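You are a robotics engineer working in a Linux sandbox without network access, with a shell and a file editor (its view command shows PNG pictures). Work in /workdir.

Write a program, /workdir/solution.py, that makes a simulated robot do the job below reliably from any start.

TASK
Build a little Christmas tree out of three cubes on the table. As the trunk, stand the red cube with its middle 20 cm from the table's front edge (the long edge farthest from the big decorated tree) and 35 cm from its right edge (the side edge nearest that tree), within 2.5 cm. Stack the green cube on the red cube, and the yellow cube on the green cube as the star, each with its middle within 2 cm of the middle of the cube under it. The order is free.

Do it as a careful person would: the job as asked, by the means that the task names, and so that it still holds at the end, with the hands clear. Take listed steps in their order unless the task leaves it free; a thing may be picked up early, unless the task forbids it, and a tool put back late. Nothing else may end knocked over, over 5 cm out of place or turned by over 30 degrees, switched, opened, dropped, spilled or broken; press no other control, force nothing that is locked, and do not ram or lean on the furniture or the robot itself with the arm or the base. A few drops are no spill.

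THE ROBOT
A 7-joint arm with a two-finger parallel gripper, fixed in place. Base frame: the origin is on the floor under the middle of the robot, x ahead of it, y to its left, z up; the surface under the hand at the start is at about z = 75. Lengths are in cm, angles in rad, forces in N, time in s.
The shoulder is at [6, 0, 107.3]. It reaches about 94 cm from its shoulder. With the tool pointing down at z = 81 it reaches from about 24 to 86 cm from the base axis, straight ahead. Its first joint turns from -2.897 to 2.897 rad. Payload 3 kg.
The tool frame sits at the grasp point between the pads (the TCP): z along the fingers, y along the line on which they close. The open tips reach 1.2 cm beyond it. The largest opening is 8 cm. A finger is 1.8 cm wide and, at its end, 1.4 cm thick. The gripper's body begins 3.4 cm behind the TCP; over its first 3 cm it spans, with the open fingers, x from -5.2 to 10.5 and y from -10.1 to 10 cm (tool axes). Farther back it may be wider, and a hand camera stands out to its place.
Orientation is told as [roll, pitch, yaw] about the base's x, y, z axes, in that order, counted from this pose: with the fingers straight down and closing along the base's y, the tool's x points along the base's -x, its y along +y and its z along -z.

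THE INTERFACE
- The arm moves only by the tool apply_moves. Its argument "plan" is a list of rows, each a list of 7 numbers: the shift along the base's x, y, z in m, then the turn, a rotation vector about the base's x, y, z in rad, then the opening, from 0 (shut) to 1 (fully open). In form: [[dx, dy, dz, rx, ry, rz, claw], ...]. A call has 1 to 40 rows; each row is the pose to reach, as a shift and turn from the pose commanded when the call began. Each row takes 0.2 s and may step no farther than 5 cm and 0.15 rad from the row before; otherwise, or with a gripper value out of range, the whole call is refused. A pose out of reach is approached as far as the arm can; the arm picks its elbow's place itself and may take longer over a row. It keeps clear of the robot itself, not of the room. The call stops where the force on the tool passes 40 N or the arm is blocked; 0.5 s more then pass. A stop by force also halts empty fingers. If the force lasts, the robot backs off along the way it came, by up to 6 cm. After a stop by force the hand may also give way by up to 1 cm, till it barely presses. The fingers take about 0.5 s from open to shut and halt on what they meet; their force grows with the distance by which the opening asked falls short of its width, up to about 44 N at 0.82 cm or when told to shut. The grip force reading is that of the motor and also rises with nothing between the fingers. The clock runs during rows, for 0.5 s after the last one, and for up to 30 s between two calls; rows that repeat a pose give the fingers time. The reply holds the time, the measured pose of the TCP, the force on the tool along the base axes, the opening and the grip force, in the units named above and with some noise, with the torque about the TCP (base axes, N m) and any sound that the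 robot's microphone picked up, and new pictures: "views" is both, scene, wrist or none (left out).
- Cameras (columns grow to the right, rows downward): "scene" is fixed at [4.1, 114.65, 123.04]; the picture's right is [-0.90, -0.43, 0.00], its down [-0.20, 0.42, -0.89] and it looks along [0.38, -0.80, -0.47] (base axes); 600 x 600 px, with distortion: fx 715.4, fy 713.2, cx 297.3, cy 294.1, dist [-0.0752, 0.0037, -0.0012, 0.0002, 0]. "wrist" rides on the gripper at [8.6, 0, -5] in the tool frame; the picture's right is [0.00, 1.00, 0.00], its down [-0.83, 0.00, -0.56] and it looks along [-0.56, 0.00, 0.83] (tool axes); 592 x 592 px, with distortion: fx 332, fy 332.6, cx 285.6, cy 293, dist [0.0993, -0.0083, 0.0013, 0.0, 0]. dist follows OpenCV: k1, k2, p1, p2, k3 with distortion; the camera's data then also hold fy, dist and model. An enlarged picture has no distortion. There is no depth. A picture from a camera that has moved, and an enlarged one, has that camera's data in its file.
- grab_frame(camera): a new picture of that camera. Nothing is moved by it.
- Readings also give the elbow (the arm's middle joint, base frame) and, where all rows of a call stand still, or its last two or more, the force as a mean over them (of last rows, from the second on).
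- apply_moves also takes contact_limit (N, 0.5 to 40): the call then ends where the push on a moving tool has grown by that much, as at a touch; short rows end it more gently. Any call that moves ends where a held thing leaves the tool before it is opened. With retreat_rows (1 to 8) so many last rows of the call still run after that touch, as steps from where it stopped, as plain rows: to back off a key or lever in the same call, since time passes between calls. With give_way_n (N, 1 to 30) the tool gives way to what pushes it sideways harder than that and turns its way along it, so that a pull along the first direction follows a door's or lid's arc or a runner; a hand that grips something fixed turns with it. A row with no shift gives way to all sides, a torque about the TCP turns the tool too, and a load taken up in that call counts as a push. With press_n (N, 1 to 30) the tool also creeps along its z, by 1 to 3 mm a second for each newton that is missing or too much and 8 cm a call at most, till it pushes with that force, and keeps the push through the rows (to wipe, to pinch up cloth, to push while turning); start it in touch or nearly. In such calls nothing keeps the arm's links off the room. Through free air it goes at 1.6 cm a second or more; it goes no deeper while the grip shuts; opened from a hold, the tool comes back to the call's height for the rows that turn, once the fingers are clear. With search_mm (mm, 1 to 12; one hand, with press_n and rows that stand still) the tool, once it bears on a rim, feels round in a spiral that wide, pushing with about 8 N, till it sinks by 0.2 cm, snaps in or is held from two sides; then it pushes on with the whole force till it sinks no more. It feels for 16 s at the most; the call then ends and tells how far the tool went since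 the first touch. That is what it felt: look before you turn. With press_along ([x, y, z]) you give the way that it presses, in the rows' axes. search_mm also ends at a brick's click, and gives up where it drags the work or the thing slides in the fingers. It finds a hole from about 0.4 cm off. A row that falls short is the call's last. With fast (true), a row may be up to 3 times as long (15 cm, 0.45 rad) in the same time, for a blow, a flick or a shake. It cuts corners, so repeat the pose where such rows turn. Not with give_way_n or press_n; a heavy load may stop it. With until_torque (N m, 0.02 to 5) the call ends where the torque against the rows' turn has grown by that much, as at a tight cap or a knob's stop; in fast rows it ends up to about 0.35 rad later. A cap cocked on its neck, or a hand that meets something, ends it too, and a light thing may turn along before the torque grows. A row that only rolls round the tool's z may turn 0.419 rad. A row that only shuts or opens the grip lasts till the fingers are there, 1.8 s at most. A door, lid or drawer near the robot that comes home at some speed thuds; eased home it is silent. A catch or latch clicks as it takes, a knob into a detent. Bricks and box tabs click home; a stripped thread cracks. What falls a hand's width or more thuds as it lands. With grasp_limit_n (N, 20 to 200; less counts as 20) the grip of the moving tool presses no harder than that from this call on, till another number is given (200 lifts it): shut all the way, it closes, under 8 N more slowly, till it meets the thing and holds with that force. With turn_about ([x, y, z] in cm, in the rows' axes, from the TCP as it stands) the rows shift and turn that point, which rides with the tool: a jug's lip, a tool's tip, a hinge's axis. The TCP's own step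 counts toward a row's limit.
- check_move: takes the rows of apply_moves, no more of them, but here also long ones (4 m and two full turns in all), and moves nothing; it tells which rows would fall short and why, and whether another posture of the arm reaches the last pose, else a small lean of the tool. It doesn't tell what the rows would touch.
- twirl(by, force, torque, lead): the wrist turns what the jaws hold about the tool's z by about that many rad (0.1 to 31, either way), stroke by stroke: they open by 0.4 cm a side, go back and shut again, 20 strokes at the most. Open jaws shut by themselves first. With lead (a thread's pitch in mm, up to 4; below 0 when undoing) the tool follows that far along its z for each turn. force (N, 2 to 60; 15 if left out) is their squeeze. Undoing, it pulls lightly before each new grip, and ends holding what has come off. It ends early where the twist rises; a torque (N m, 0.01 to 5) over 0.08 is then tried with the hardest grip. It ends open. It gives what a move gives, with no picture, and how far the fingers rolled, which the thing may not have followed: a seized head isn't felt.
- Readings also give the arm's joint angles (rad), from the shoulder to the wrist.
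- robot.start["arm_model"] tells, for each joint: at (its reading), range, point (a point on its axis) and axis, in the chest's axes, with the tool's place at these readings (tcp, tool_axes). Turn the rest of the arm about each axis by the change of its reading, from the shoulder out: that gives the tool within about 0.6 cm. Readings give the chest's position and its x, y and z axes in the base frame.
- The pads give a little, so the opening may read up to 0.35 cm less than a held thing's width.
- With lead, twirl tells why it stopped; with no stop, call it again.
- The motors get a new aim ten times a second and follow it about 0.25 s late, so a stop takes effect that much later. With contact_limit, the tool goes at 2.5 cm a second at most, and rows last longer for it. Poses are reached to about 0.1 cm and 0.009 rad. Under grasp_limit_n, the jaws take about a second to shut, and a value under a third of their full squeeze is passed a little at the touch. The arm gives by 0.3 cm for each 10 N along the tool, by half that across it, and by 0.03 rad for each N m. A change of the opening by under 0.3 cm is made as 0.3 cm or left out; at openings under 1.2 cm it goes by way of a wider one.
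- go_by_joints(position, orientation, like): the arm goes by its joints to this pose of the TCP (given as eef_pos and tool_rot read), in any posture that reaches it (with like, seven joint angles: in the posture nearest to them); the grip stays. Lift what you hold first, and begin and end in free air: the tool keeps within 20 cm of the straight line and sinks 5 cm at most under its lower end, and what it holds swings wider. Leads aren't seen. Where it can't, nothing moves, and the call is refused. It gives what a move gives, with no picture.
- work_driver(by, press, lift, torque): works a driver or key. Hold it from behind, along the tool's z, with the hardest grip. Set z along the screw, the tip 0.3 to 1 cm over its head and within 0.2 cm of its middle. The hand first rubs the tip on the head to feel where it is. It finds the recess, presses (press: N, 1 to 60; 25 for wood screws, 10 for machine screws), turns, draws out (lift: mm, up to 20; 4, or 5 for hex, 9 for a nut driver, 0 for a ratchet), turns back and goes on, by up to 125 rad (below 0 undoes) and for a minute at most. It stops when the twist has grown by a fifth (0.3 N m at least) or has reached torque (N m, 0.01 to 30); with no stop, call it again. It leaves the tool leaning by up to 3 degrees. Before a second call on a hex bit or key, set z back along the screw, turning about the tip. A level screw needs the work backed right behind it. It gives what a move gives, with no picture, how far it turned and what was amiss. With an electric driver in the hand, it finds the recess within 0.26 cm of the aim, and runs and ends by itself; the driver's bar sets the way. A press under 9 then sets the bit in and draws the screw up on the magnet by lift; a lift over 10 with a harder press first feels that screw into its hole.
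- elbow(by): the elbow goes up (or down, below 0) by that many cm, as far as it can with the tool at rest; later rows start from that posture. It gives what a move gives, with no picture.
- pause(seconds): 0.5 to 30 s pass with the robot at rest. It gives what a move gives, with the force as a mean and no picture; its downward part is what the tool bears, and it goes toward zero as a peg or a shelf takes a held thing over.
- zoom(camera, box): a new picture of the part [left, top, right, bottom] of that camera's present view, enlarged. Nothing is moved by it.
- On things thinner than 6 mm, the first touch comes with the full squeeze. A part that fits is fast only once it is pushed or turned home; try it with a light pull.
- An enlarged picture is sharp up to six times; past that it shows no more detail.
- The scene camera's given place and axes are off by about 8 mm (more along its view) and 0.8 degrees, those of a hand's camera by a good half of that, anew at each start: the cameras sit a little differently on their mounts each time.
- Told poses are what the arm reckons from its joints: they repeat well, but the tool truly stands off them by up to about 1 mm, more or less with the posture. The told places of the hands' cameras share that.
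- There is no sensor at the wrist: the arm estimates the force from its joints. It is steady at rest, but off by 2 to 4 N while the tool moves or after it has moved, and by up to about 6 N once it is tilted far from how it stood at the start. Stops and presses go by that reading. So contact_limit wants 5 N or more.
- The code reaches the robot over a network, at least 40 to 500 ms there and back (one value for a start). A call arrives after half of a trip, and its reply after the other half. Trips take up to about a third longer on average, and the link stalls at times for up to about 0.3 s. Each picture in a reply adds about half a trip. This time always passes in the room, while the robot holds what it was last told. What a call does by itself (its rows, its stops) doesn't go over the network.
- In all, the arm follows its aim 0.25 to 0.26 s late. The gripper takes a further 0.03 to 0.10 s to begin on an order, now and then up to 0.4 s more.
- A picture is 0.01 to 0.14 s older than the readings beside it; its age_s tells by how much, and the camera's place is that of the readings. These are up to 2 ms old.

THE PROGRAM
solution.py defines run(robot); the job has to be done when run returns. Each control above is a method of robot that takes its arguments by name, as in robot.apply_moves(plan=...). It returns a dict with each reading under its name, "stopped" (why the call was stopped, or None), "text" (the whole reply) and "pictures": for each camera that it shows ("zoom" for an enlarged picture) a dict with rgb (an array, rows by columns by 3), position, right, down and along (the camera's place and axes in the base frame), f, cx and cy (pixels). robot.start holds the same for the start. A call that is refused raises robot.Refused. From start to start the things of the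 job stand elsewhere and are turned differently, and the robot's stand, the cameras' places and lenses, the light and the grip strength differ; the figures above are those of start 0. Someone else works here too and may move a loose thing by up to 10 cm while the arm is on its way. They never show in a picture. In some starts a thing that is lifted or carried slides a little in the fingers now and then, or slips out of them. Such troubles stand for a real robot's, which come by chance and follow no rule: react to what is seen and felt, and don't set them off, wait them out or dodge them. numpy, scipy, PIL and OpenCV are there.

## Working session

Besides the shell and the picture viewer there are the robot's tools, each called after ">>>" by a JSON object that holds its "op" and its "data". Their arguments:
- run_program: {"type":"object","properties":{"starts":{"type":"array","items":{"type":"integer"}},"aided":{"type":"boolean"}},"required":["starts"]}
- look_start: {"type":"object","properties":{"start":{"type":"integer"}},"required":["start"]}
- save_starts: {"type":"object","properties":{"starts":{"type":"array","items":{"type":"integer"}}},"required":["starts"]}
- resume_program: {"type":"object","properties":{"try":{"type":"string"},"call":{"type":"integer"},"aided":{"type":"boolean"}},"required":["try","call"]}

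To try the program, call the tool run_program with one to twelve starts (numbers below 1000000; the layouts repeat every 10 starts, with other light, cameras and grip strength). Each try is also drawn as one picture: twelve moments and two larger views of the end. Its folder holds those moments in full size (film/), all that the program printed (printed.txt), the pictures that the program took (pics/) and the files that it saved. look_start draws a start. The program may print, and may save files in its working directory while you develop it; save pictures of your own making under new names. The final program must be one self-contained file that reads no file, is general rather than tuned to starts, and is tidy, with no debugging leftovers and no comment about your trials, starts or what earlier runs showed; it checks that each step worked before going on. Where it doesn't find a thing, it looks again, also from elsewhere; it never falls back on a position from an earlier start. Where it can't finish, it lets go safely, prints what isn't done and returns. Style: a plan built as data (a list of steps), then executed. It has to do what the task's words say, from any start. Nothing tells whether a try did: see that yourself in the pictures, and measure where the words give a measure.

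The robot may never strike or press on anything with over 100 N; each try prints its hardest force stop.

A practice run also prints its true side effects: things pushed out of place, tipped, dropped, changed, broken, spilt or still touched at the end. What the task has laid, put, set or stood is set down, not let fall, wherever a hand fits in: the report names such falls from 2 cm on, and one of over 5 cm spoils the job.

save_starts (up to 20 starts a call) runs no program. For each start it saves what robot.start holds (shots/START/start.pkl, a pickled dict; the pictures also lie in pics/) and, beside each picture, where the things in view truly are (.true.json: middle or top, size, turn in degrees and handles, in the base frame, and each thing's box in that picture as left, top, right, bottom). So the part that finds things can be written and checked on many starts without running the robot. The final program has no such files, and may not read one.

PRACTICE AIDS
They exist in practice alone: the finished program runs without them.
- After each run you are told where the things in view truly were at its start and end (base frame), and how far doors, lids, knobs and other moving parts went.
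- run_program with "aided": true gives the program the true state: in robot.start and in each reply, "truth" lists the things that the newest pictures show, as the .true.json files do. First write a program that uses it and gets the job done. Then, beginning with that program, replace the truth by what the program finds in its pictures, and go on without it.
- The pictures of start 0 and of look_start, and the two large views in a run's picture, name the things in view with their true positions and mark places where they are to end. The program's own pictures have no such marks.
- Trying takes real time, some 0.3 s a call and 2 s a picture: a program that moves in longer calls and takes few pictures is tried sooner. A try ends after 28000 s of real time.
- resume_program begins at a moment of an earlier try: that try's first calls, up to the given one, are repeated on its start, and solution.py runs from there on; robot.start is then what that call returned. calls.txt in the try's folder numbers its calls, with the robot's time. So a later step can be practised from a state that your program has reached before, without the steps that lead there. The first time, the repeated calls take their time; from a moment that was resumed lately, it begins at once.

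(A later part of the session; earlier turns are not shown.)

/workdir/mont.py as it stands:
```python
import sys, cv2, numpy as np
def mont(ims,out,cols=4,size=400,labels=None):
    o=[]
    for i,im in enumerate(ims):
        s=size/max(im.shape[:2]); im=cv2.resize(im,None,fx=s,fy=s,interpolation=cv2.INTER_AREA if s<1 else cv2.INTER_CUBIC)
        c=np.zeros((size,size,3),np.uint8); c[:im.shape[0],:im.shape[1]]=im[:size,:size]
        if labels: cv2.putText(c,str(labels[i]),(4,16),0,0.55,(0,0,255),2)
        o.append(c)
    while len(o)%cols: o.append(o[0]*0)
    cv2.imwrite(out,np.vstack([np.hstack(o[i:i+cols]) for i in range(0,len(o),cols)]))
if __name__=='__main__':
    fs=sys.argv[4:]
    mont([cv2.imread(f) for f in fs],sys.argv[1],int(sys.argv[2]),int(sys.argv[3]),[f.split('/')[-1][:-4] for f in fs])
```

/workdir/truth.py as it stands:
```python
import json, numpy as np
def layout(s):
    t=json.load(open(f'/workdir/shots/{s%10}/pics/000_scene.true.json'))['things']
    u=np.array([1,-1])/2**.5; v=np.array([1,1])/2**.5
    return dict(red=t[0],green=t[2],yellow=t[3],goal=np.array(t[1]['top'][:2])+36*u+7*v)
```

View /workdir/pics/a.png

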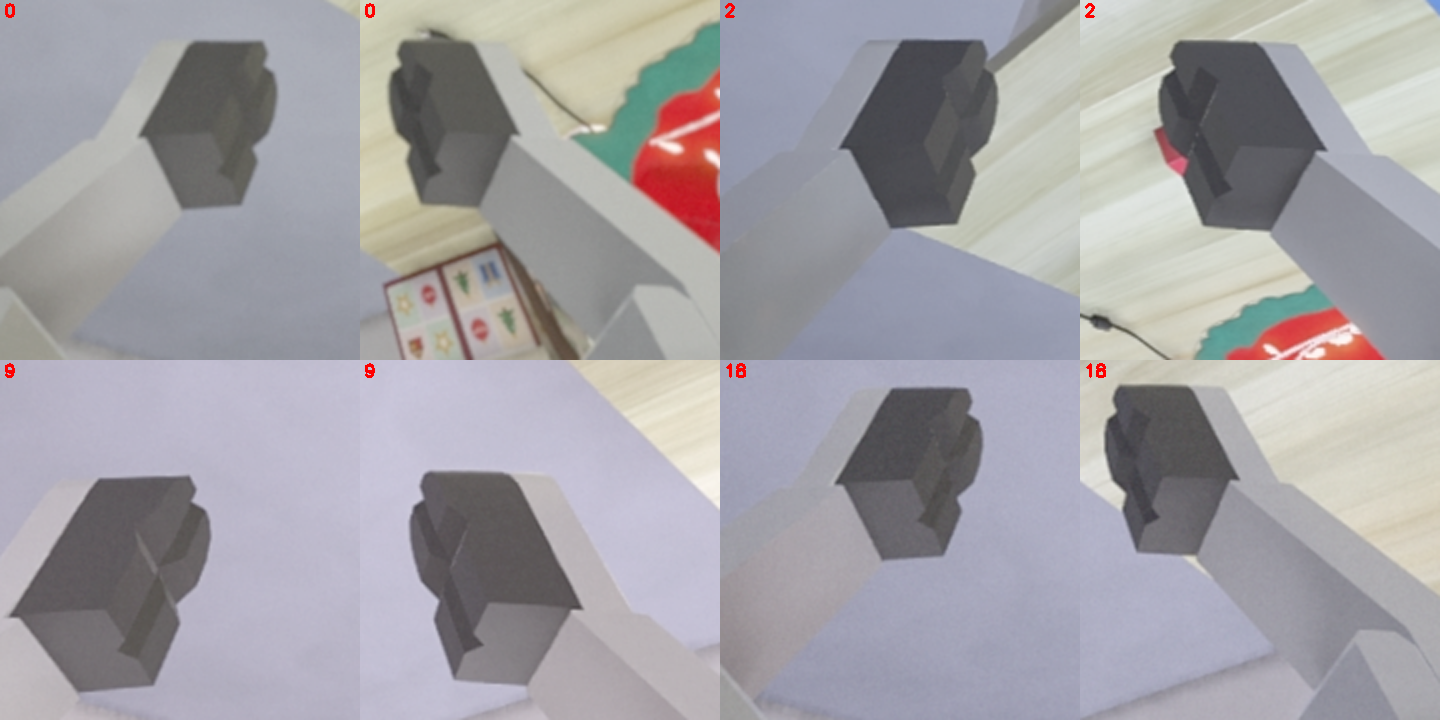

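```bash
cd /workdir; mkdir -p src; cat > src/a_base.py <<'EOF'
"""Build a little Christmas tree of three cubes: red trunk, green crown, yellow star.

Lengths are in cm and angles in rad, in the base frame unless said otherwise.
"""
from dataclasses import dataclass, replace
from itertools import permutations, product

import cv2
import numpy as np
from scipy.optimize import least_squares
from scipy.spatial.transform import Rotation

# The job.
TREE = ("red", "green", "yellow")
FROM_FRONT, FROM_RIGHT = 20.0, 35.0
TRUNK_TOLERANCE, STACK_TOLERANCE = 1.6, 1.1
TABLE_Z = 75.0
SIDE = 3.0

# Middle and half width of each paint's hue, in degrees. Blue is only kept clear of.
HUES = {"red": (355, 22), "green": (150, 30), "yellow": (45, 17), "blue": (215, 25)}

# The arm: shoulder to wrist when stretched, and wrist to TCP along and across the tool.
SHOULDER = np.array([6.0, 0.0, 107.3])
ARM_LENGTH, WRIST_ALONG, WRIST_ACROSS = 71.8, 20.7, 8.8
TWIST_RANGE = (-1.95, 3.55)

# The hand, in the tool frame.
FINGERS_DOWN = np.diag([-1.0, 1.0, -1.0])
FULL_GAP = 8.0
CAMERA_PLACE = np.array([8.6, 0.0, -5.0])
PAD_MIDDLE = np.array([0.1, 0.5, 0.2])
PAD_AREA = 2.9
FINGER_BOXES = [((-0.9, 0.0, -0.7), (0.9, 1.45, 1.2)),
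                ((-1.0, 0.8, -1.6), (1.0, 2.1, -0.7)),
                ((-1.1, 1.3, -3.4), (1.1, 2.7, -1.6))]
BODY_BOXES = [((-2.0, -10.2, -6.4), (2.0, 10.2, -3.4)),
              ((-2.9, -10.4, -12.0), (2.9, 10.4, -6.4)),
              ((-5.2, -1.7, -8.6), (-3.0, 1.7, -4.6)),
              ((7.8, -1.4, -8.7), (11.5, 1.4, -5.0))]

UP = np.array([0.0, 0.0, 1.0])
QUARTER = np.pi / 2
CUBE_CORNERS = np.array(list(product((-SIDE / 2, SIDE / 2), repeat=3)))


class StepFailed(Exception):
    """A step did not have the result that it should."""


# ---------------------------------------------------------------- geometry

def wrap(angle, period=2 * np.pi):
    return (angle + period / 2) % period - period / 2


def heading(angle):
    return np.array([np.cos(angle), np.sin(angle), 0.0])


def turn(axis, angle):
    return Rotation.from_euler(axis, angle).as_matrix()


def apart(a, b):
    """The distance between two points, seen from above."""
    return float(np.hypot(a[0] - b[0], a[1] - b[1]))


def bearing(point):
    """The direction from the shoulder to a point, seen from above."""
    return float(np.arctan2(point[1] - SHOULDER[1], point[0] - SHOULDER[0]))


def at_level(point, level):
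    """The middle of a cube that stands at this point on so many other cubes."""
    return np.array([point[0], point[1], TABLE_Z + SIDE * (level + 0.5)])


@dataclass(frozen=True, eq=False)
class Cube:
    middle: np.ndarray
    yaw: float

    @property
    def level(self):
        return int((self.middle[2] - TABLE_Z) // SIDE)

    def corners(self):
        return self.middle + CUBE_CORNERS @ turn("z", self.yaw).T

    def rests_on(self, other, within=0.75 * SIDE):
        return self.level == other.level + 1 and apart(self.middle, other.middle) < within

    def distance(self, points):
        """How near the points come to the cube; below zero inside it."""
        beyond = np.abs((points - self.middle) @ turn("z", self.yaw)) - SIDE / 2
        outside = np.linalg.norm(np.maximum(beyond, 0), axis=1)
        return float((outside + np.minimum(beyond.max(axis=1), 0)).min())


@dataclass(frozen=True, eq=False)
class Pose:
    """A pose of the tool. A pitch above zero leans the hand so that its camera rises."""
    place: np.ndarray
    yaw: float
    pitch: float = 0.0
    roll: float = 0.0

    @property
    def axes(self):
        return turn("xyz", [self.roll, self.pitch, self.yaw]) @ FINGERS_DOWN

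    @property
    def twist(self):
        """The yaw counted from the arm's own direction, on the wrist's side of the circle."""
        centre = np.mean(TWIST_RANGE)
        return wrap(self.yaw - bearing(self.place) - centre) + centre

    def to_base(self, points):
        return self.place + points @ self.axes.T

    def at_height(self, z):
        return replace(self, place=np.array([*self.place[:2], z]))

    def raised(self, by):
        return self.at_height(self.place[2] + by)


def finger_boxes(gap):
    """Both fingers at this opening, as boxes given by two opposite corners."""
    return [(np.array(box) + [0, gap / 2, 0]) * [1, side, 1]
            for box in FINGER_BOXES for side in (-1, 1)]

EOF
cat > src/b_vision.py <<'EOF'

# ---------------------------------------------------------------- vision

def grown(mask, by):
    disc = cv2.getStructuringElement(cv2.MORPH_ELLIPSE, (2 * by + 1, 2 * by + 1))
    return cv2.dilate(mask.astype(np.uint8), disc) > 0


def despeckled(mask, by):
    return grown(~grown(~mask, by), by)


def blobs(mask, least_area):
    """The connected parts of a mask, the largest first, each with its centre."""
    count, labels, stats, centres = cv2.connectedComponentsWithStats(mask.astype(np.uint8))
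    areas = stats[:, cv2.CC_STAT_AREA]
    return [(labels == i, centres[i]) for i in sorted(range(1, count), key=lambda i: -areas[i])
            if areas[i] >= least_area]


def outline_of(mask):
    contours, _ = cv2.findContours(mask.astype(np.uint8), cv2.RETR_EXTERNAL,
                                   cv2.CHAIN_APPROX_NONE)
    return max(contours, key=len)[:, 0]


class View:
    """A picture, freed of distortion, with its camera."""

    def __init__(self, picture, mount_error=(0.0, 0.0, 0.0)):
        self.axes = np.array([picture[name] for name in ("right", "down", "along")], float)
        self.place = np.array(picture["position"], float) + np.array(mount_error) @ self.axes
        self.lens = np.array([[picture["f"], 0, picture["cx"]],
                              [0, picture.get("fy", picture["f"]), picture["cy"]],
                              [0, 0, 1]], float)
        raw = np.asarray(picture["rgb"], np.float32) / 255
        rows, columns = raw.shape[:2]
        u, v = cv2.initUndistortRectifyMap(self.lens, np.array(picture.get("dist", [0.0] * 5)),
                                           None, self.lens, (columns, rows), cv2.CV_32FC1)
        straight = cv2.remap(raw, u, v, cv2.INTER_LINEAR, borderMode=cv2.BORDER_REPLICATE)
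        self.rgb = cv2.GaussianBlur(straight, (0, 0), 0.7)
        self.hue, self.saturation, self.value = cv2.split(cv2.cvtColor(self.rgb, cv2.COLOR_RGB2HSV))
        self.hidden = (u < 0) | (v < 0) | (u > columns - 1) | (v > rows - 1)
        self.hidden[[0, -1], :] = self.hidden[:, [0, -1]] = True

    def project(self, points):
        seen = (points - self.place) @ self.axes.T @ self.lens.T
        return seen[..., :2] / np.maximum(seen[..., 2:], 0.1)

    def rays(self, pixels):
        """Directions through pixels in the camera's own axes, of unit depth."""
        return np.insert(np.asarray(pixels, float), 2, 1.0, axis=-1) @ np.linalg.inv(self.lens).T

    def on_plane(self, pixels, z):
        """Where the pixels' rays come down to this height; far away if they never do."""
        rays = self.rays(pixels) @ self.axes
        return self.place + rays * (z - self.place[2]) / np.minimum(rays[..., 2:], -1e-3)

    def silhouette(self, corners):
        mask = np.zeros(self.hidden.shape, np.uint8)
        pixels = np.clip(self.project(corners), -1e4, 1e4)
        cv2.fillConvexPoly(mask, cv2.convexHull(np.int32(np.round(pixels * 16))), 1, shift=4)
        return mask > 0

    def hide_hand(self, pose, gap):
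        for box in finger_boxes(gap) + BODY_BOXES[:1]:
            corners = pose.to_base(np.array(list(product(*zip(*box)))))
            self.hidden |= grown(self.silhouette(corners), 2)

    def painted(self, colour):
        """The pixels of a cube's paint: the strongly coloured ones, and paler ones beside them."""
        middle, width = HUES[colour]
        in_hue = (np.abs(wrap(self.hue - middle, 360)) < width) & (self.value > 0.13)
        strong = despeckled(in_hue & (self.saturation > 0.56), 1)
        palest = 0.47 if colour == "yellow" else 0.38
        _, labels = cv2.connectedComponents(
            despeckled(in_hue & (self.saturation > palest), 1).astype(np.uint8))
        return np.isin(labels, np.unique(labels[strong]))


def find_mount_error(picture, pose, gap):
    """How far the hand camera sits from its told place, judged by the two dark finger pads."""
    view = View(picture)
    pads = pose.to_base((PAD_MIDDLE + [0, gap / 2, 0]) * np.array([[1, -1, 1], [1, 1, 1]]))
    centres, areas = [], []
    for column, row in view.project(pads).astype(int):
        window = np.zeros(view.hidden.shape, bool)
        window[max(row - 95, 0):row + 95, max(column - 95, 0):column + 95] = True
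        dark, light = np.percentile(view.value[window], [4, 35])
        parts = blobs(despeckled(window & (view.value < 0.45 * dark + 0.55 * light), 4), 1000)
        if not parts:
            return None
        areas.append(parts[0][0].sum())
        centres.append(parts[0][1])
    rays = view.rays(centres)
    depth = np.linalg.norm(pads[1] - pads[0]) / np.linalg.norm(rays[1] - rays[0])
    error = view.axes @ (pads.mean(axis=0) - view.place) - depth * rays.mean(axis=0)
    sizes = np.array(areas) * (depth / view.lens[0, 0]) ** 2 / PAD_AREA
    global DBG; DBG = (sizes, error, rays[1,1]-rays[0,1])
    return error if np.abs(sizes - 1).max() < 0.12 and np.linalg.norm(error) < 3 else None


def fit_cube(view, blob, covered, corners_at, guesses):
    """Fit a cube's silhouette to a blob that may go on behind the covered pixels.

    Returns the best parameters for corners_at, and how well the two agree, from 0 to 1.
    """
    outline = outline_of(blob)
    outline = outline[::1 + len(outline) // 150]
    in_the_open = ~grown(covered, 3)[outline[:, 1], outline[:, 0]]

    def misses(parameters):
        pixels = view.project(corners_at(parameters))
        hull = pixels[cv2.convexHull(pixels.astype(np.float32), returnPoints=False)[:, 0]]
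        normals = (np.roll(hull, -1, axis=0) - hull)[:, ::-1] * [1, -1]
        normals /= np.linalg.norm(normals, axis=1, keepdims=True) + 1e-9
        outside = (outline @ normals.T - (hull * normals).sum(axis=1)).max(axis=1) + 0.5
        return np.where(in_the_open | (outside > 0), outside, 0.03 * outside)

    best = min((least_squares(misses, guess, loss="soft_l1", max_nfev=30) for guess in guesses),
               key=lambda fit: fit.cost).x
    model = view.silhouette(corners_at(best))
    expected = model & ~grown(covered, 1)
    if blob.sum() < 0.25 * model.sum():
        return best, 0.0
    return best, (blob & model).sum() / (blob | expected).sum()


def find_cubes(view, known, skip=None):
    """The cubes that a view shows, by colour. One counts as raised only with another under it."""
    paints = {colour: view.painted(colour) for colour in HUES}

    def fit(colour, level, supports):
        covered = view.hidden | np.any([paints[c] for c in HUES if c != colour], axis=0)
        for blob, centre in blobs(paints[colour], 60)[:12]:
            rough = view.on_plane(centre, at_level(centre, level)[2])
            if apart(rough, SHOULDER) > 105:
                continue
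            if level and not any(apart(rough, other.middle) < 1.5 * SIDE for other in supports):
                continue
            if not 0.2 < blob.sum() / (view.silhouette(Cube(rough, 0).corners()).sum() + 1) < 2:
                continue
            (x, y, yaw), quality = fit_cube(
                view, blob, covered, lambda p: Cube(at_level(p, level), p[2]).corners(),
                [[*rough[:2], yaw] for yaw in (0.0, 0.52, 1.05)])
            cube = Cube(at_level((x, y), level), wrap(yaw, QUARTER))
            if not level or any(cube.rests_on(other) for other in supports):
                yield cube, quality

    found, best = {}, dict.fromkeys(HUES, 0.72)
    for level, colour in product(range(len(TREE)), (c for c in HUES if c != skip)):
        supports = [cube for c, cube in {**known, **found}.items()
                    if c != colour and cube.level == level - 1]
        for cube, quality in fit(colour, level, supports):
            if quality > best[colour]:
                found[colour], best[colour] = cube, quality
    global DBG; DBG = best
    return found


def find_table_edges(view):
    """The straight borders of the wood, each as (inward normal, offset, length seen)."""
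    lightness, _, yellowness = cv2.split(cv2.cvtColor(view.rgb, cv2.COLOR_RGB2Lab))
    woodiness = np.uint8(np.clip(2 * (yellowness + 0.35 * lightness) + 60, 0, 255))
    woodiness = cv2.medianBlur(woodiness, 5)
    hidden = grown(view.hidden, 6)
    threshold, _ = cv2.threshold(woodiness[~hidden], 0, 1, cv2.THRESH_OTSU)
    parts = blobs(despeckled((woodiness > threshold) & ~hidden, 2), 20000)
    if not parts:
        return []
    wood = parts[0][0]
    outline = outline_of(wood)
    step = cv2.morphologyEx(woodiness, cv2.MORPH_GRADIENT, np.ones((7, 7), np.uint8))
    sharp = (step > 18) & ~grown(hidden, 3)
    points = view.on_plane(outline[sharp[outline[:, 1], outline[:, 0]]], TABLE_Z)[:, :2]
    points = points[np.linalg.norm(points - view.place[:2], axis=1) < 70]
    surface = view.on_plane(np.argwhere(wood)[::50, ::-1], TABLE_Z)[:, :2]

    edges, chance = [], np.random.default_rng(0)
    for _ in range(5):
        if len(points) < 60:
            break
        a, b = points[chance.integers(len(points), size=(2, 300))]
        normals = (b - a)[:, ::-1] * [1, -1] + 1e-9
        normals /= np.linalg.norm(normals, axis=1, keepdims=True)
        near = np.abs(points @ normals.T - (a * normals).sum(axis=1)) < 0.25
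        on_line = near[:, near.sum(axis=0).argmax()]
        line, points = points[on_line], points[~on_line]
        if len(line) < 60:
            break
        along, normal = np.linalg.svd(line - line.mean(axis=0), full_matrices=False)[2]
        depths = (surface - line.mean(axis=0)) @ normal
        if np.median(depths) < 0:
            normal, depths = -normal, -depths
        length = np.ptp(np.percentile(line @ along, [3, 97]))
        if length > 12 and np.mean(depths < -1) < 0.03:
            edges.append((normal, normal @ line.mean(axis=0), length))
    return edges


def find_trunk_spot(view):
    """Where the trunk belongs, measured from the table's corner at the robot's end.

    The big tree stands at the far side of that end, so the two edges that meet there
    are the front one and, to the right of someone who faces it, the right one.
    """
    spots = []
    for (front, front_at, a), (right, right_at, b) in permutations(find_table_edges(view), 2):
        yaw = np.arctan2(front[1], front[0])
        if abs(wrap(np.arctan2(right[1], right[0]) - yaw - QUARTER)) < 0.07:
            point = np.linalg.solve([front, right], [front_at + FROM_FRONT, right_at + FROM_RIGHT])
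            if 25 < apart(point, SHOULDER) < 88:
                spots.append((min(a, b), Cube(at_level(point, 0), yaw)))
    return max(spots, key=lambda spot: spot[0])[1] if spots else None

EOF
cat src/a_base.py src/b_vision.py > core.py
cat > t1.py <<'EOF'
import pickle,numpy as np,time,core
from core import *
from truth import layout
np.set_printoptions(precision=2,suppress=True,linewidth=200)
E=[];S=[]
for s in range(60):
    d=pickle.load(open(f'shots/{s}/start.pkl','rb')); L=layout(s)
    r,p,y=d['tool_rot']; pose=Pose(np.array(d['eef_pos']),y,p,r)
    e=find_mount_error(d['pictures']['wrist'],pose,d['finger_gap']); dbg=core.DBG; E.append(dbg[1]); S.append(dbg[0])
    v=View(d['pictures']['wrist'],dbg[1]); v.hide_hand(pose,d['finger_gap'])
    out=f"{s} {'ok' if e is not None else 'NO'} {dbg[0]}"
    sp=find_trunk_spot(v); out+=f" spot {None if sp is None else sp.middle[:2]-L['goal']}"
    for nm,vv in (('W',v),('S',View(d['pictures']['scene']))):
        f=find_cubes(vv,{}); out+=' |'+nm
        for c in TREE:
            if c in f: out+=f" {c[0]}{apart(f[c].middle,L[c]['centre']):.1f}/{np.degrees(wrap(f[c].yaw-np.radians(L[c]['yaw']),QUARTER)):.0f}/{core.DBG[c]*100:.0f}"
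        out+=' b' if 'blue' in f else ''
    print(out)
print(np.mean(E,0),np.median(E,0),np.std(E,0),np.median(S,0))
EOF
time python3 t1.py
```

```text
0 NO [1.16 1.14] spot [-0.1  -0.16] |W g0.4/3/79 y0.3/1/87 |S r1.6/-1/98 g3.5/1/93 y2.7/-2/96 b
1 NO [1.18 1.19] spot [ 0.53 -0.5 ] |W g0.5/7/97 |S r0.8/10/83 g0.6/-11/86 y0.5/11/82 b
2 NO [1.18 1.27] spot None |W g0.5/0/77 y0.3/-17/81 b |S r3.9/-16/83 g3.6/-13/84 y3.4/15/84 b
3 NO [1.25 1.3 ] spot None |W r0.4/2/89 g0.9/13/84 y0.7/-6/93 |S r0.7/7/88 g1.1/-15/82 y0.9/-8/89 b
4 NO [1.36 1.21] spot [ 0.71 -0.36] |W g0.3/-12/81 |S r0.4/5/89 g0.9/-8/91 y0.8/-3/93 b
5 NO [1.25 1.22] spot [ 0.06 -0.63] |W g0.7/6/87 y0.8/11/82 |S r0.8/6/88 g0.5/-7/87 y0.6/13/89 b
6 NO [1.19 1.15] spot [-0.06 -0.38] |W r0.5/-17/88 g0.4/17/81 y0.3/-5/91 |S r2.1/1/96 g1.7/7/87 y2.0/1/96 b
7 NO [1.24 1.25] spot None |W r0.4/2/97 g0.2/-11/84 y0.2/-23/73 |S r3.0/2/79 g1.3/-2/79 y2.2/19/84
8 NO [1.24 1.28] spot None |W r1.0/-5/93 g2.0/-15/75 b |S r1.2/17/85 g0.7/-13/82 y0.9/-8/87 b
9 NO [1.33 1.22] spot None |W |S r4.1/-4/86 g2.4/-4/92 y2.6/-2/84 b
10 NO [1.26 1.24] spot None |W g0.4/0/92 |S r1.3/-12/85 g1.0/-14/79 y0.9/-11/83 b
11 NO [1.23 1.26] spot [ 0.11 -0.26] |W g0.2/-1/96 |S r0.7/13/81 g1.8/-15/79 y1.1/15/78 b
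12 NO [1.26 1.18] spot [ 0.67 -0.55] |W r0.2/2/89 g0.4/6/80 y0.2/-6/86 |S r0.3/7/91 g0.5/-9/89 y0.4/3/95 b
13 NO [1.07 1.53] spot None |W r0.5/-4/91 g1.7/14/84 y1.3/16/82 b |S r1.9/0/89 g1.4/3/92 y1.5/4/89 b
14 NO [1.21 1.33] spot [ 0.18 -0.39] |W r0.2/-10/92 g0.4/14/83 y0.4/11/84 |S r1.8/-25/86 g1.3/5/84 y1.4/19/87 b
15 NO [1.23 1.24] spot None |W r0.4/-7/84 g0.7/19/80 b |S r1.2/1/90 g0.7/7/85 y0.9/-7/89 b
16 NO [1.14 1.15] spot [-0.41  0.34] |W r0.3/2/88 g0.3/16/79 b |S r0.7/2/96 g1.0/4/94 y0.9/5/90 b
17 NO [1.21 1.23] spot None |W r0.3/10/85 g0.7/-25/84 y0.2/14/86 b |S r1.7/-10/87 g2.6/-13/86 y2.0/-1/81 b
18 NO [1.2  1.12] spot [ 0.27 -0.29] |W g0.3/-10/93 |S r0.9/13/86 g0.6/-11/81 y1.2/19/88 b
19 NO [1.14 1.22] spot [ 0.05 -0.52] |W r0.1/-1/91 g0.1/14/82 y0.1/-4/86 |S r1.4/-9/89 g2.3/12/81 y1.8/14/88 b
20 NO [1.09 1.21] spot None |W r0.2/3/90 g1.1/-12/80 y0.6/-1/89 b |S r3.7/9/85 g1.4/15/86 y2.2/7/88
21 NO [1.13 1.25] spot [ 0.18 -0.43] |W |S r0.6/7/91 g1.3/-12/78 y0.9/7/88 b
22 NO [1.21 1.28] spot None |W g0.7/4/80 y0.5/-10/85 |S r2.3/16/86 g2.8/-11/81 y2.7/13/88 b
23 NO [1.16 1.26] spot [-0.01 -0.02] |W g0.4/-16/82 y0.2/-3/82 |S r2.9/-8/85 g1.9/10/87 y2.2/7/88 b
24 NO [1.13 1.25] spot [ 0.43 -0.72] |W r0.2/2/90 g0.4/17/79 y0.3/7/86 b |S r0.8/-2/94 g0.5/1/93 y0.6/-0/96 b
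25 NO [1.36 1.2 ] spot [-0.06 -0.28] |W r0.2/-1/98 g0.7/11/86 |S r1.2/12/86 g0.7/1/93 y1.0/-5/89 b
26 NO [1.2  1.24] spot [ 0.51 -0.8 ] |W r0.6/4/97 g0.6/10/86 y0.6/-6/89 |S r1.9/13/88 g3.3/-5/80 y2.3/1/85 b
27 NO [1.23 1.13] spot None |W r0.2/-6/85 g0.2/-19/82 y0.3/10/80 b |S r0.6/-9/90 g0.3/-7/86 y0.3/8/87 b
28 NO [1.23 1.24] spot [ 0.04 -0.39] |W g1.2/-20/76 |S r1.7/-8/86 g1.1/4/86 y1.2/-9/84 b
29 NO [1.22 1.24] spot [ 0.11 -0.23] |W r0.1/2/89 g0.2/13/82 y0.1/-9/85 |S r5.4/1/97 g8.3/3/87 y7.3/-1/98 b
30 NO [1.24 1.25] spot None |W r0.1/4/88 y0.3/-1/89 b |S r1.9/3/89 g2.3/-6/92 y2.3/-0/92 b
31 NO [1.24 1.16] spot None |W r7.1/-38/84 g1.3/16/80 y1.2/-9/87 b |S r0.8/-9/87 g2.9/-1/77 y1.8/7/87 b
32 NO [1.19 1.27] spot [0.04 0.  ] |W g0.1/12/85 y0.3/7/85 |S r0.6/-6/89 g1.1/10/87 y0.9/2/96
33 NO [1.19 1.17] spot [0.2  0.29] |W g0.2/7/84 y0.3/-1/92 |S r4.0/2/96 g6.8/10/89 y5.2/-2/95 b
34 NO [1.19 1.25] spot [ 0.17 -0.2 ] |W |S r1.1/-13/89 g2.8/-4/84 y1.6/-4/85 b
35 NO [1.24 1.16] spot None |W g0.7/13/79 b |S r4.2/12/85 g2.8/1/96 y3.5/-5/89 b
36 NO [1.22 1.21] spot [ 0.3  -0.35] |W |S r1.2/6/88 g1.6/-6/91 y1.3/-6/90 b
37 NO [1.26 1.21] spot None |W r0.3/8/84 g0.5/-7/87 y0.2/9/85 b |S r0.1/0/92 g0.4/12/83 y0.2/-6/88 b
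38 NO [1.23 1.29] spot [0.45 0.01] |W g0.7/8/88 y0.5/1/88 |S r0.3/7/91 g0.5/-13/87 y0.4/-6/91 b
39 NO [1.27 1.36] spot None |W g0.7/16/81 y0.4/17/87 b |S r2.0/4/91 g4.2/-9/82 y3.8/13/92 b
40 NO [1.25 1.31] spot None |W r0.1/5/88 g0.4/-9/80 y0.2/-8/82 b |S r4.6/-2/83 g2.9/-3/91 y3.5/-10/86 b
41 NO [1.2  1.21] spot [-0.18 -0.23] |W g0.2/9/86 y0.5/3/95 |S r7.9/2/91 g4.0/-4/94 y5.7/6/90 b
42 NO [1.17 1.16] spot [-0.06 -0.2 ] |W r0.3/-1/90 g0.4/-1/78 y0.4/-10/87 |S r1.8/3/91 g2.5/18/88 y2.3/0/95
43 NO [0.97 1.52] spot None |W g0.5/-15/83 y0.2/11/87 |S r0.7/-1/93 g1.2/15/83 y0.9/3/90 b
44 NO [1.22 1.22] spot None |W r0.4/-0/94 g1.2/12/82 y1.0/8/84 b |S r1.6/-2/91 g2.3/11/88 y2.1/3/94 b
45 NO [1.18 1.19] spot [ 0.31 -0.5 ] |W g0.2/-12/84 |S r0.9/7/89 g0.4/0/87 y0.6/-8/87 b
46 NO [1.31 1.17] spot None |W r0.2/3/93 g0.1/12/83 b |S r1.8/2/90 g1.2/10/85 y1.6/5/90 b
47 NO [1.1  1.38] spot [0.12 0.02] |W r34.8/-32/82 g0.4/-0/84 y0.4/-9/87 |S r1.8/8/89 g1.2/-5/88 y1.6/-9/85 b
48 NO [1.22 1.22] spot None |W r0.1/-10/87 g0.4/-8/74 y0.5/-11/79 b |S r0.6/8/90 g1.2/-23/79 y0.6/5/92
49 NO [1.17 1.23] spot [ 0.4  -0.37] |W g0.3/-10/85 |S r2.1/7/82 g1.1/-1/91 y1.3/8/88 b
50 NO [1.24 1.17] spot [ 0.46 -0.5 ] |W g0.1/-2/75 y0.1/1/88 |S r2.0/8/89 g1.1/-11/88 y1.4/4/93
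51 NO [1.21 1.22] spot [-0.5  -0.11] |W r36.4/-35/88 g1.2/11/83 b |S g3.2/13/80 y4.6/-44/78 b
52 NO [1.18 1.09] spot [-0.6   0.22] |W r0.3/-3/89 g0.6/-1/78 y0.5/-13/85 |S r2.6/-5/87 g2.1/-3/90 y2.3/-11/89 b
53 NO [1.16 1.26] spot None |W r0.6/5/84 g0.2/11/81 y0.4/18/81 b |S r0.4/11/88 y0.8/2/84 b
54 NO [1.18 1.19] spot [ 0.34 -0.49] |W g0.4/12/84 |S r1.0/1/84 g0.7/5/90 y0.8/6/90 b
55 NO [1.18 1.27] spot None |W g0.4/16/79 y0.3/-3/89 b |S r0.9/8/85 g2.2/14/82 y1.5/-12/79 b
56 NO [1.24 1.28] spot [ 0.18 -0.32] |W g0.3/-8/86 |S r1.6/-2/96 g3.0/-4/95 y1.9/-0/97 b
57 NO [1.24 1.2 ] spot None |W r0.3/6/86 g0.2/-13/83 y0.3/15/76 b |S r2.8/3/95 g5.6/3/95 y3.9/0/96 b
58 NO [1.21 1.15] spot [-0.15 -0.25] |W g0.6/7/86 y0.8/-1/83 |S r1.7/5/90 g1.4/-2/92 y1.6/-8/87 b
59 NO [1.21 1.27] spot [0.41 0.22] |W |S r1.9/-3/91 g3.0/-15/83 y2.7/-3/91
[ 0.01 -0.05 -0.11] [-0.01 -0.07 -0.06] [0.32 0.23 0.55] [1.21 1.23]
real	0m16.517s
user	0m17.212s
sys	0m1.080s
```

```bash
cd /workdir; cat > t2.py <<'EOF'
import pickle,numpy as np,time,core
from core import *
from truth import layout
from mont import mont
ims=[];lab=[]
for s,cam in ((1,'scene'),(11,'scene'),(7,'wrist'),(17,'wrist')):
    d=pickle.load(open(f'shots/{s}/start.pkl','rb')); L=layout(s)
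    v=View(d['pictures'][cam]); f=find_cubes(v,{})
    for c in TREE:
        if c not in f: continue
        u,w=v.project(f[c].middle).astype(int); u=min(u,555); k=5
        im=cv2.resize((v.rgb[w-35:w+35,u-35:u+35,::-1]*255).astype(np.uint8),None,fx=k,fy=k,interpolation=cv2.INTER_NEAREST)
        m=cv2.resize(v.painted(c)[w-35:w+35,u-35:u+35].astype(np.uint8),None,fx=k,fy=k,interpolation=cv2.INTER_NEAREST)
        cv2.drawContours(im,cv2.findContours(m,0,1)[0],-1,(0,0,0),1)
        px=(v.project(f[c].corners())-[u-35,w-35]+.5)*k
        cv2.polylines(im,[cv2.convexHull(px.astype(np.int32))],True,(255,0,0),1)
        ims.append(im);lab.append(s)
mont(ims,'pics/a.png',6,250,lab)
EOF
python3 t2.py
```

```text
(no output)
```

View /workdir/pics/a.png

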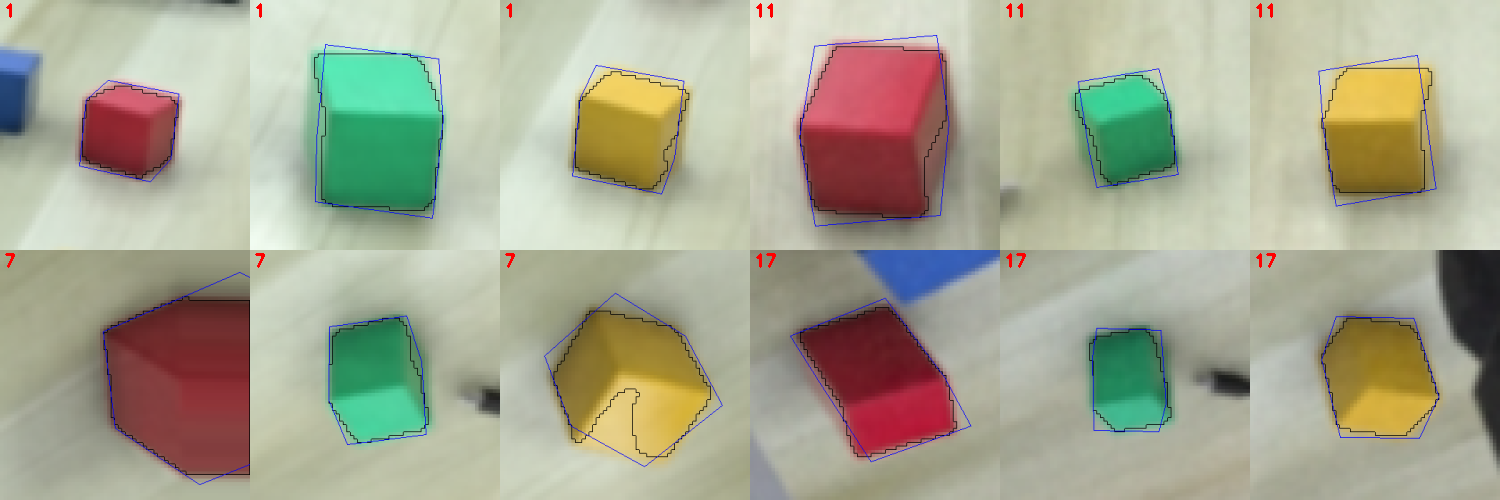

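```bash
cd /workdir; python3 - <<'EOF'
s=open('src/b_vision.py').read()
a=s.index('    def painted'); b=s.index('def find_table_edges')
s=s[:a]+'''    def painted(self, colour):
        """The pixels of a cube's paint: the strongly coloured ones, and paler ones beside them."""
        middle, width, palest = PAINTS[colour]
        in_hue = (np.abs(wrap(self.hue - middle, 360)) < width) & (self.value > 0.13)
        strong = despeckled(in_hue & (self.saturation > palest + 0.22), 1)
        around = grown(strong, 45) & ~grown(strong, 20)
        if around.any():
            wood = np.percentile((self.saturation * in_hue)[around], 85)
            palest = np.clip(wood + 0.1, palest, palest + 0.17)
        _, labels = cv2.connectedComponents(
            despeckled(in_hue & (self.saturation > palest), 2).astype(np.uint8))
        return np.isin(labels, np.unique(labels[strong])) & (labels > 0)


def find_pad(view, pixel):
    """The centre and area of the dark finger pad near a pixel, cut where its outline is sharpest."""
    left, top = np.maximum(pixel.astype(int) - 95, 0)
    window = view.value[top:top + 190, left:left + 190]
    cuts = []
    for threshold in np.percentile(window, 4) * 1.07 ** np.arange(2, 20):
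        parts = blobs(despeckled(window < threshold, 4), 1500)
        if parts and parts[0][0].sum() < 9000:
            cuts.append((parts[0][1] + [left, top], parts[0][0].sum()))
    if len(cuts) < 3:
        return None
    areas = np.array([area for _, area in cuts])
    return cuts[1 + np.argmin(areas[2:] / areas[:-2])]


def find_mount_error(picture, pose, gap):
    """How far the hand camera sits from its told place, judged by where it sees the two pads."""
    view = View(picture)
    pads = pose.to_base((PAD_MIDDLE + [0, gap / 2, 0]) * np.array([[1, -1, 1], [1, 1, 1]]))
    found = [find_pad(view, pixel) for pixel in view.project(pads)]
    if any(pad is None for pad in found):
        return None
    centres, areas = zip(*found)
    rays = view.rays(centres)
    depth = np.linalg.norm(pads[1] - pads[0]) / np.linalg.norm(rays[1] - rays[0])
    error = view.axes @ (pads.mean(axis=0) - view.place) - depth * rays.mean(axis=0)
    sizes = np.array(areas) * (depth / view.lens[0, 0]) ** 2 / PAD_AREA
    global DBG; DBG = (sizes, error, rays[1,1]-rays[0,1])
    return error if np.abs(sizes - 1).max() < 0.12 and np.linalg.norm(error) < 3 else None


def fit_cube(view, blob, covered, corners_at, guesses):
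    """Fit a cube's silhouette to a blob that may go on behind the covered pixels.

    Returns the best parameters for corners_at, and how well the two agree, from 0 to 1.
    """
    outline = outline_of(blob)
    outline = outline[::1 + len(outline) // 150]
    in_the_open = ~grown(covered, 3)[outline[:, 1], outline[:, 0]]

    def misses(unknowns):
        *parameters, inset = unknowns
        pixels = view.project(corners_at(parameters))
        hull = pixels[cv2.convexHull(pixels.astype(np.float32), returnPoints=False)[:, 0]]
        normals = (np.roll(hull, -1, axis=0) - hull)[:, ::-1] * [1, -1]
        normals /= np.linalg.norm(normals, axis=1, keepdims=True) + 1e-9
        outside = (outline @ normals.T - (hull * normals).sum(axis=1)).max(axis=1) + inset
        return np.append(np.where(in_the_open | (outside > 0), outside, 0.03 * outside), inset - 0.5)

    fits = [least_squares(misses, [*guess, 0.5], loss="cauchy", max_nfev=40) for guess in guesses]
    best = min(fits, key=lambda fit: fit.cost).x[:-1]
    model = view.silhouette(corners_at(best))
    if blob.sum() < 0.3 * model.sum():
        return best, 0.0
    return best, (blob & model).sum() / (blob | model & ~grown(covered, 1)).sum()


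def find_cubes(view, known, skip=None):
    """The cubes that a view shows, by colour. One counts as raised only with another under it."""
    paints = {colour: view.painted(colour) for colour in PAINTS}

    def candidates(colour, level, supports):
        covered = view.hidden | np.any([paints[c] for c in PAINTS if c != colour], axis=0)
        for blob, centre in blobs(paints[colour], 60)[:12]:
            rough = view.on_plane(centre, at_level(centre, level)[2])
            if level and not any(apart(rough, other.middle) < 1.5 * SIDE for other in supports):
                continue
            size = blob.sum() / (view.silhouette(Cube(rough, 0).corners()).sum() + 1)
            if apart(rough, SHOULDER) > 98 or not 0.2 < size < 2:
                continue
            if (grown(blob, 12) & paints[colour]).sum() > 1.25 * blob.sum():
                continue
            (x, y, yaw), quality = fit_cube(
                view, blob, covered, lambda p: Cube(at_level(p, level), p[2]).corners(),
                [[*rough[:2], yaw] for yaw in np.arange(4) * QUARTER / 4])
            cube = Cube(at_level((x, y), level), wrap(yaw, QUARTER))
            if not level or any(cube.rests_on(other) for other in supports):
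                yield cube, quality

    found, best = {}, dict.fromkeys(PAINTS, 0.75)
    for level, colour in product(range(len(TREE)), (c for c in PAINTS if c != skip)):
        supports = [cube for c, cube in {**known, **found}.items()
                    if c != colour and cube.level == level - 1]
        for cube, quality in candidates(colour, level, supports):
            if quality > best[colour]:
                found[colour], best[colour] = cube, quality
    global DBG; DBG = best
    return found


'''+s[b:]
open('src/b_vision.py','w').write(s)
s=open('src/a_base.py').read()
a=s.index('# Middle and half'); b=s.index('# The arm:')
s=s[:a]+'''# Each paint's hue and its spread in degrees, and its least saturation. Blue is only avoided.
PAINTS = {"red": (355, 22, 0.28), "green": (150, 32, 0.26),
          "yellow": (45, 15, 0.36), "blue": (215, 25, 0.36)}

'''+s[b:]
s=s.replace('PAD_AREA = 2.9','PAD_AREA = 3.5')
open('src/a_base.py','w').write(s)
EOF
cat src/a_base.py src/b_vision.py > core.py
cat > t1.py <<'EOF'
import pickle,numpy as np,time,core
from core import *
from truth import layout
np.set_printoptions(precision=2,suppress=True,linewidth=200)
E=[];S=[];R={'W':[],'S':[]};SP=[]
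for s in range(60):
    d=pickle.load(open(f'shots/{s}/start.pkl','rb')); L=layout(s)
    r,p,y=d['tool_rot']; pose=Pose(np.array(d['eef_pos']),y,p,r)
    core.DBG=None
    e=find_mount_error(d['pictures']['wrist'],pose,d['finger_gap']); dbg=core.DBG
    if e is None: print(s,'no calib',dbg); e=np.zeros(3)
    else: E.append(e); S.append(dbg[0])
    v=View(d['pictures']['wrist'],e); v.hide_hand(pose,d['finger_gap'])
    sp=find_trunk_spot(v)
    if sp: SP.append(sp.middle[:2]-L['goal'])
    for nm,vv in (('W',v),('S',View(d['pictures']['scene']))):
        f=find_cubes(vv,{})
        for c in TREE:
            if c in f:
                x=[*(f[c].middle-L[c]['centre'])[:2],abs(np.degrees(wrap(f[c].yaw-np.radians(L[c]['yaw']),QUARTER))),core.DBG[c]]; R[nm].append(x)
                if x[2]>12 or f[c].level or np.hypot(*x[:2])>(1.5 if nm=='W' else 9): print(s,nm,c,np.array(x),f[c].level)
            elif nm=='S': print(s,'missing',c)
print(np.mean(E,0),np.median(E,0),np.std(E,0),np.percentile(S,[0,5,50,95,100]))
for k in R: print(k,len(R[k]));print(np.percentile(R[k],[0,5,50,95,100],axis=0))
print(len(SP),np.percentile(SP,[0,50,100],axis=0))
EOF
time python3 t1.py
```

```text
8 W green [ 2.1  -0.19  4.14  0.82] 0
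8 W yellow [ 1.5  -0.05  1.09  0.85] 0
13 W green [-1.47  0.4   0.15  0.87] 0
18 missing green
33 S green [ 6.97 -0.38 12.95  0.94] 0
34 missing green
48 missing green
51 missing red
52 no calib (array([0.96, 0.88]), array([ 0.55,  0.15, -1.57]), np.float64(0.005294947555776863))
52 W red [-0.86 -1.68  3.79  0.84] 0
52 W green [-2.27 -1.21  0.02  0.8 ] 0
52 W yellow [-1.82 -1.35  0.86  0.8 ] 0
53 missing green
[ 0.01 -0.05 -0.1 ] [-0.01 -0.07 -0.06] [0.31 0.23 0.54] [0.88 0.92 0.99 1.07 1.12]
W 121
[[-2.27 -1.68  0.01  0.76]
 [-0.93 -0.63  0.08  0.8 ]
 [-0.03 -0.07  1.19  0.89]
 [ 0.65  0.44  4.37  0.96]
 [ 2.1   0.93  9.88  0.98]]
S 175
[[-5.64 -4.73  0.01  0.77]
 [-2.59 -2.06  0.21  0.83]
 [-0.07 -0.06  1.81  0.92]
 [ 3.09  2.47  5.62  0.97]
 [ 8.37  5.57 12.95  0.98]]
35 [[-1.76 -0.8 ]
 [ 0.17 -0.29]
 [ 0.72  1.41]]
real	0m47.864s
user	0m49.003s
sys	0m1.324s
```

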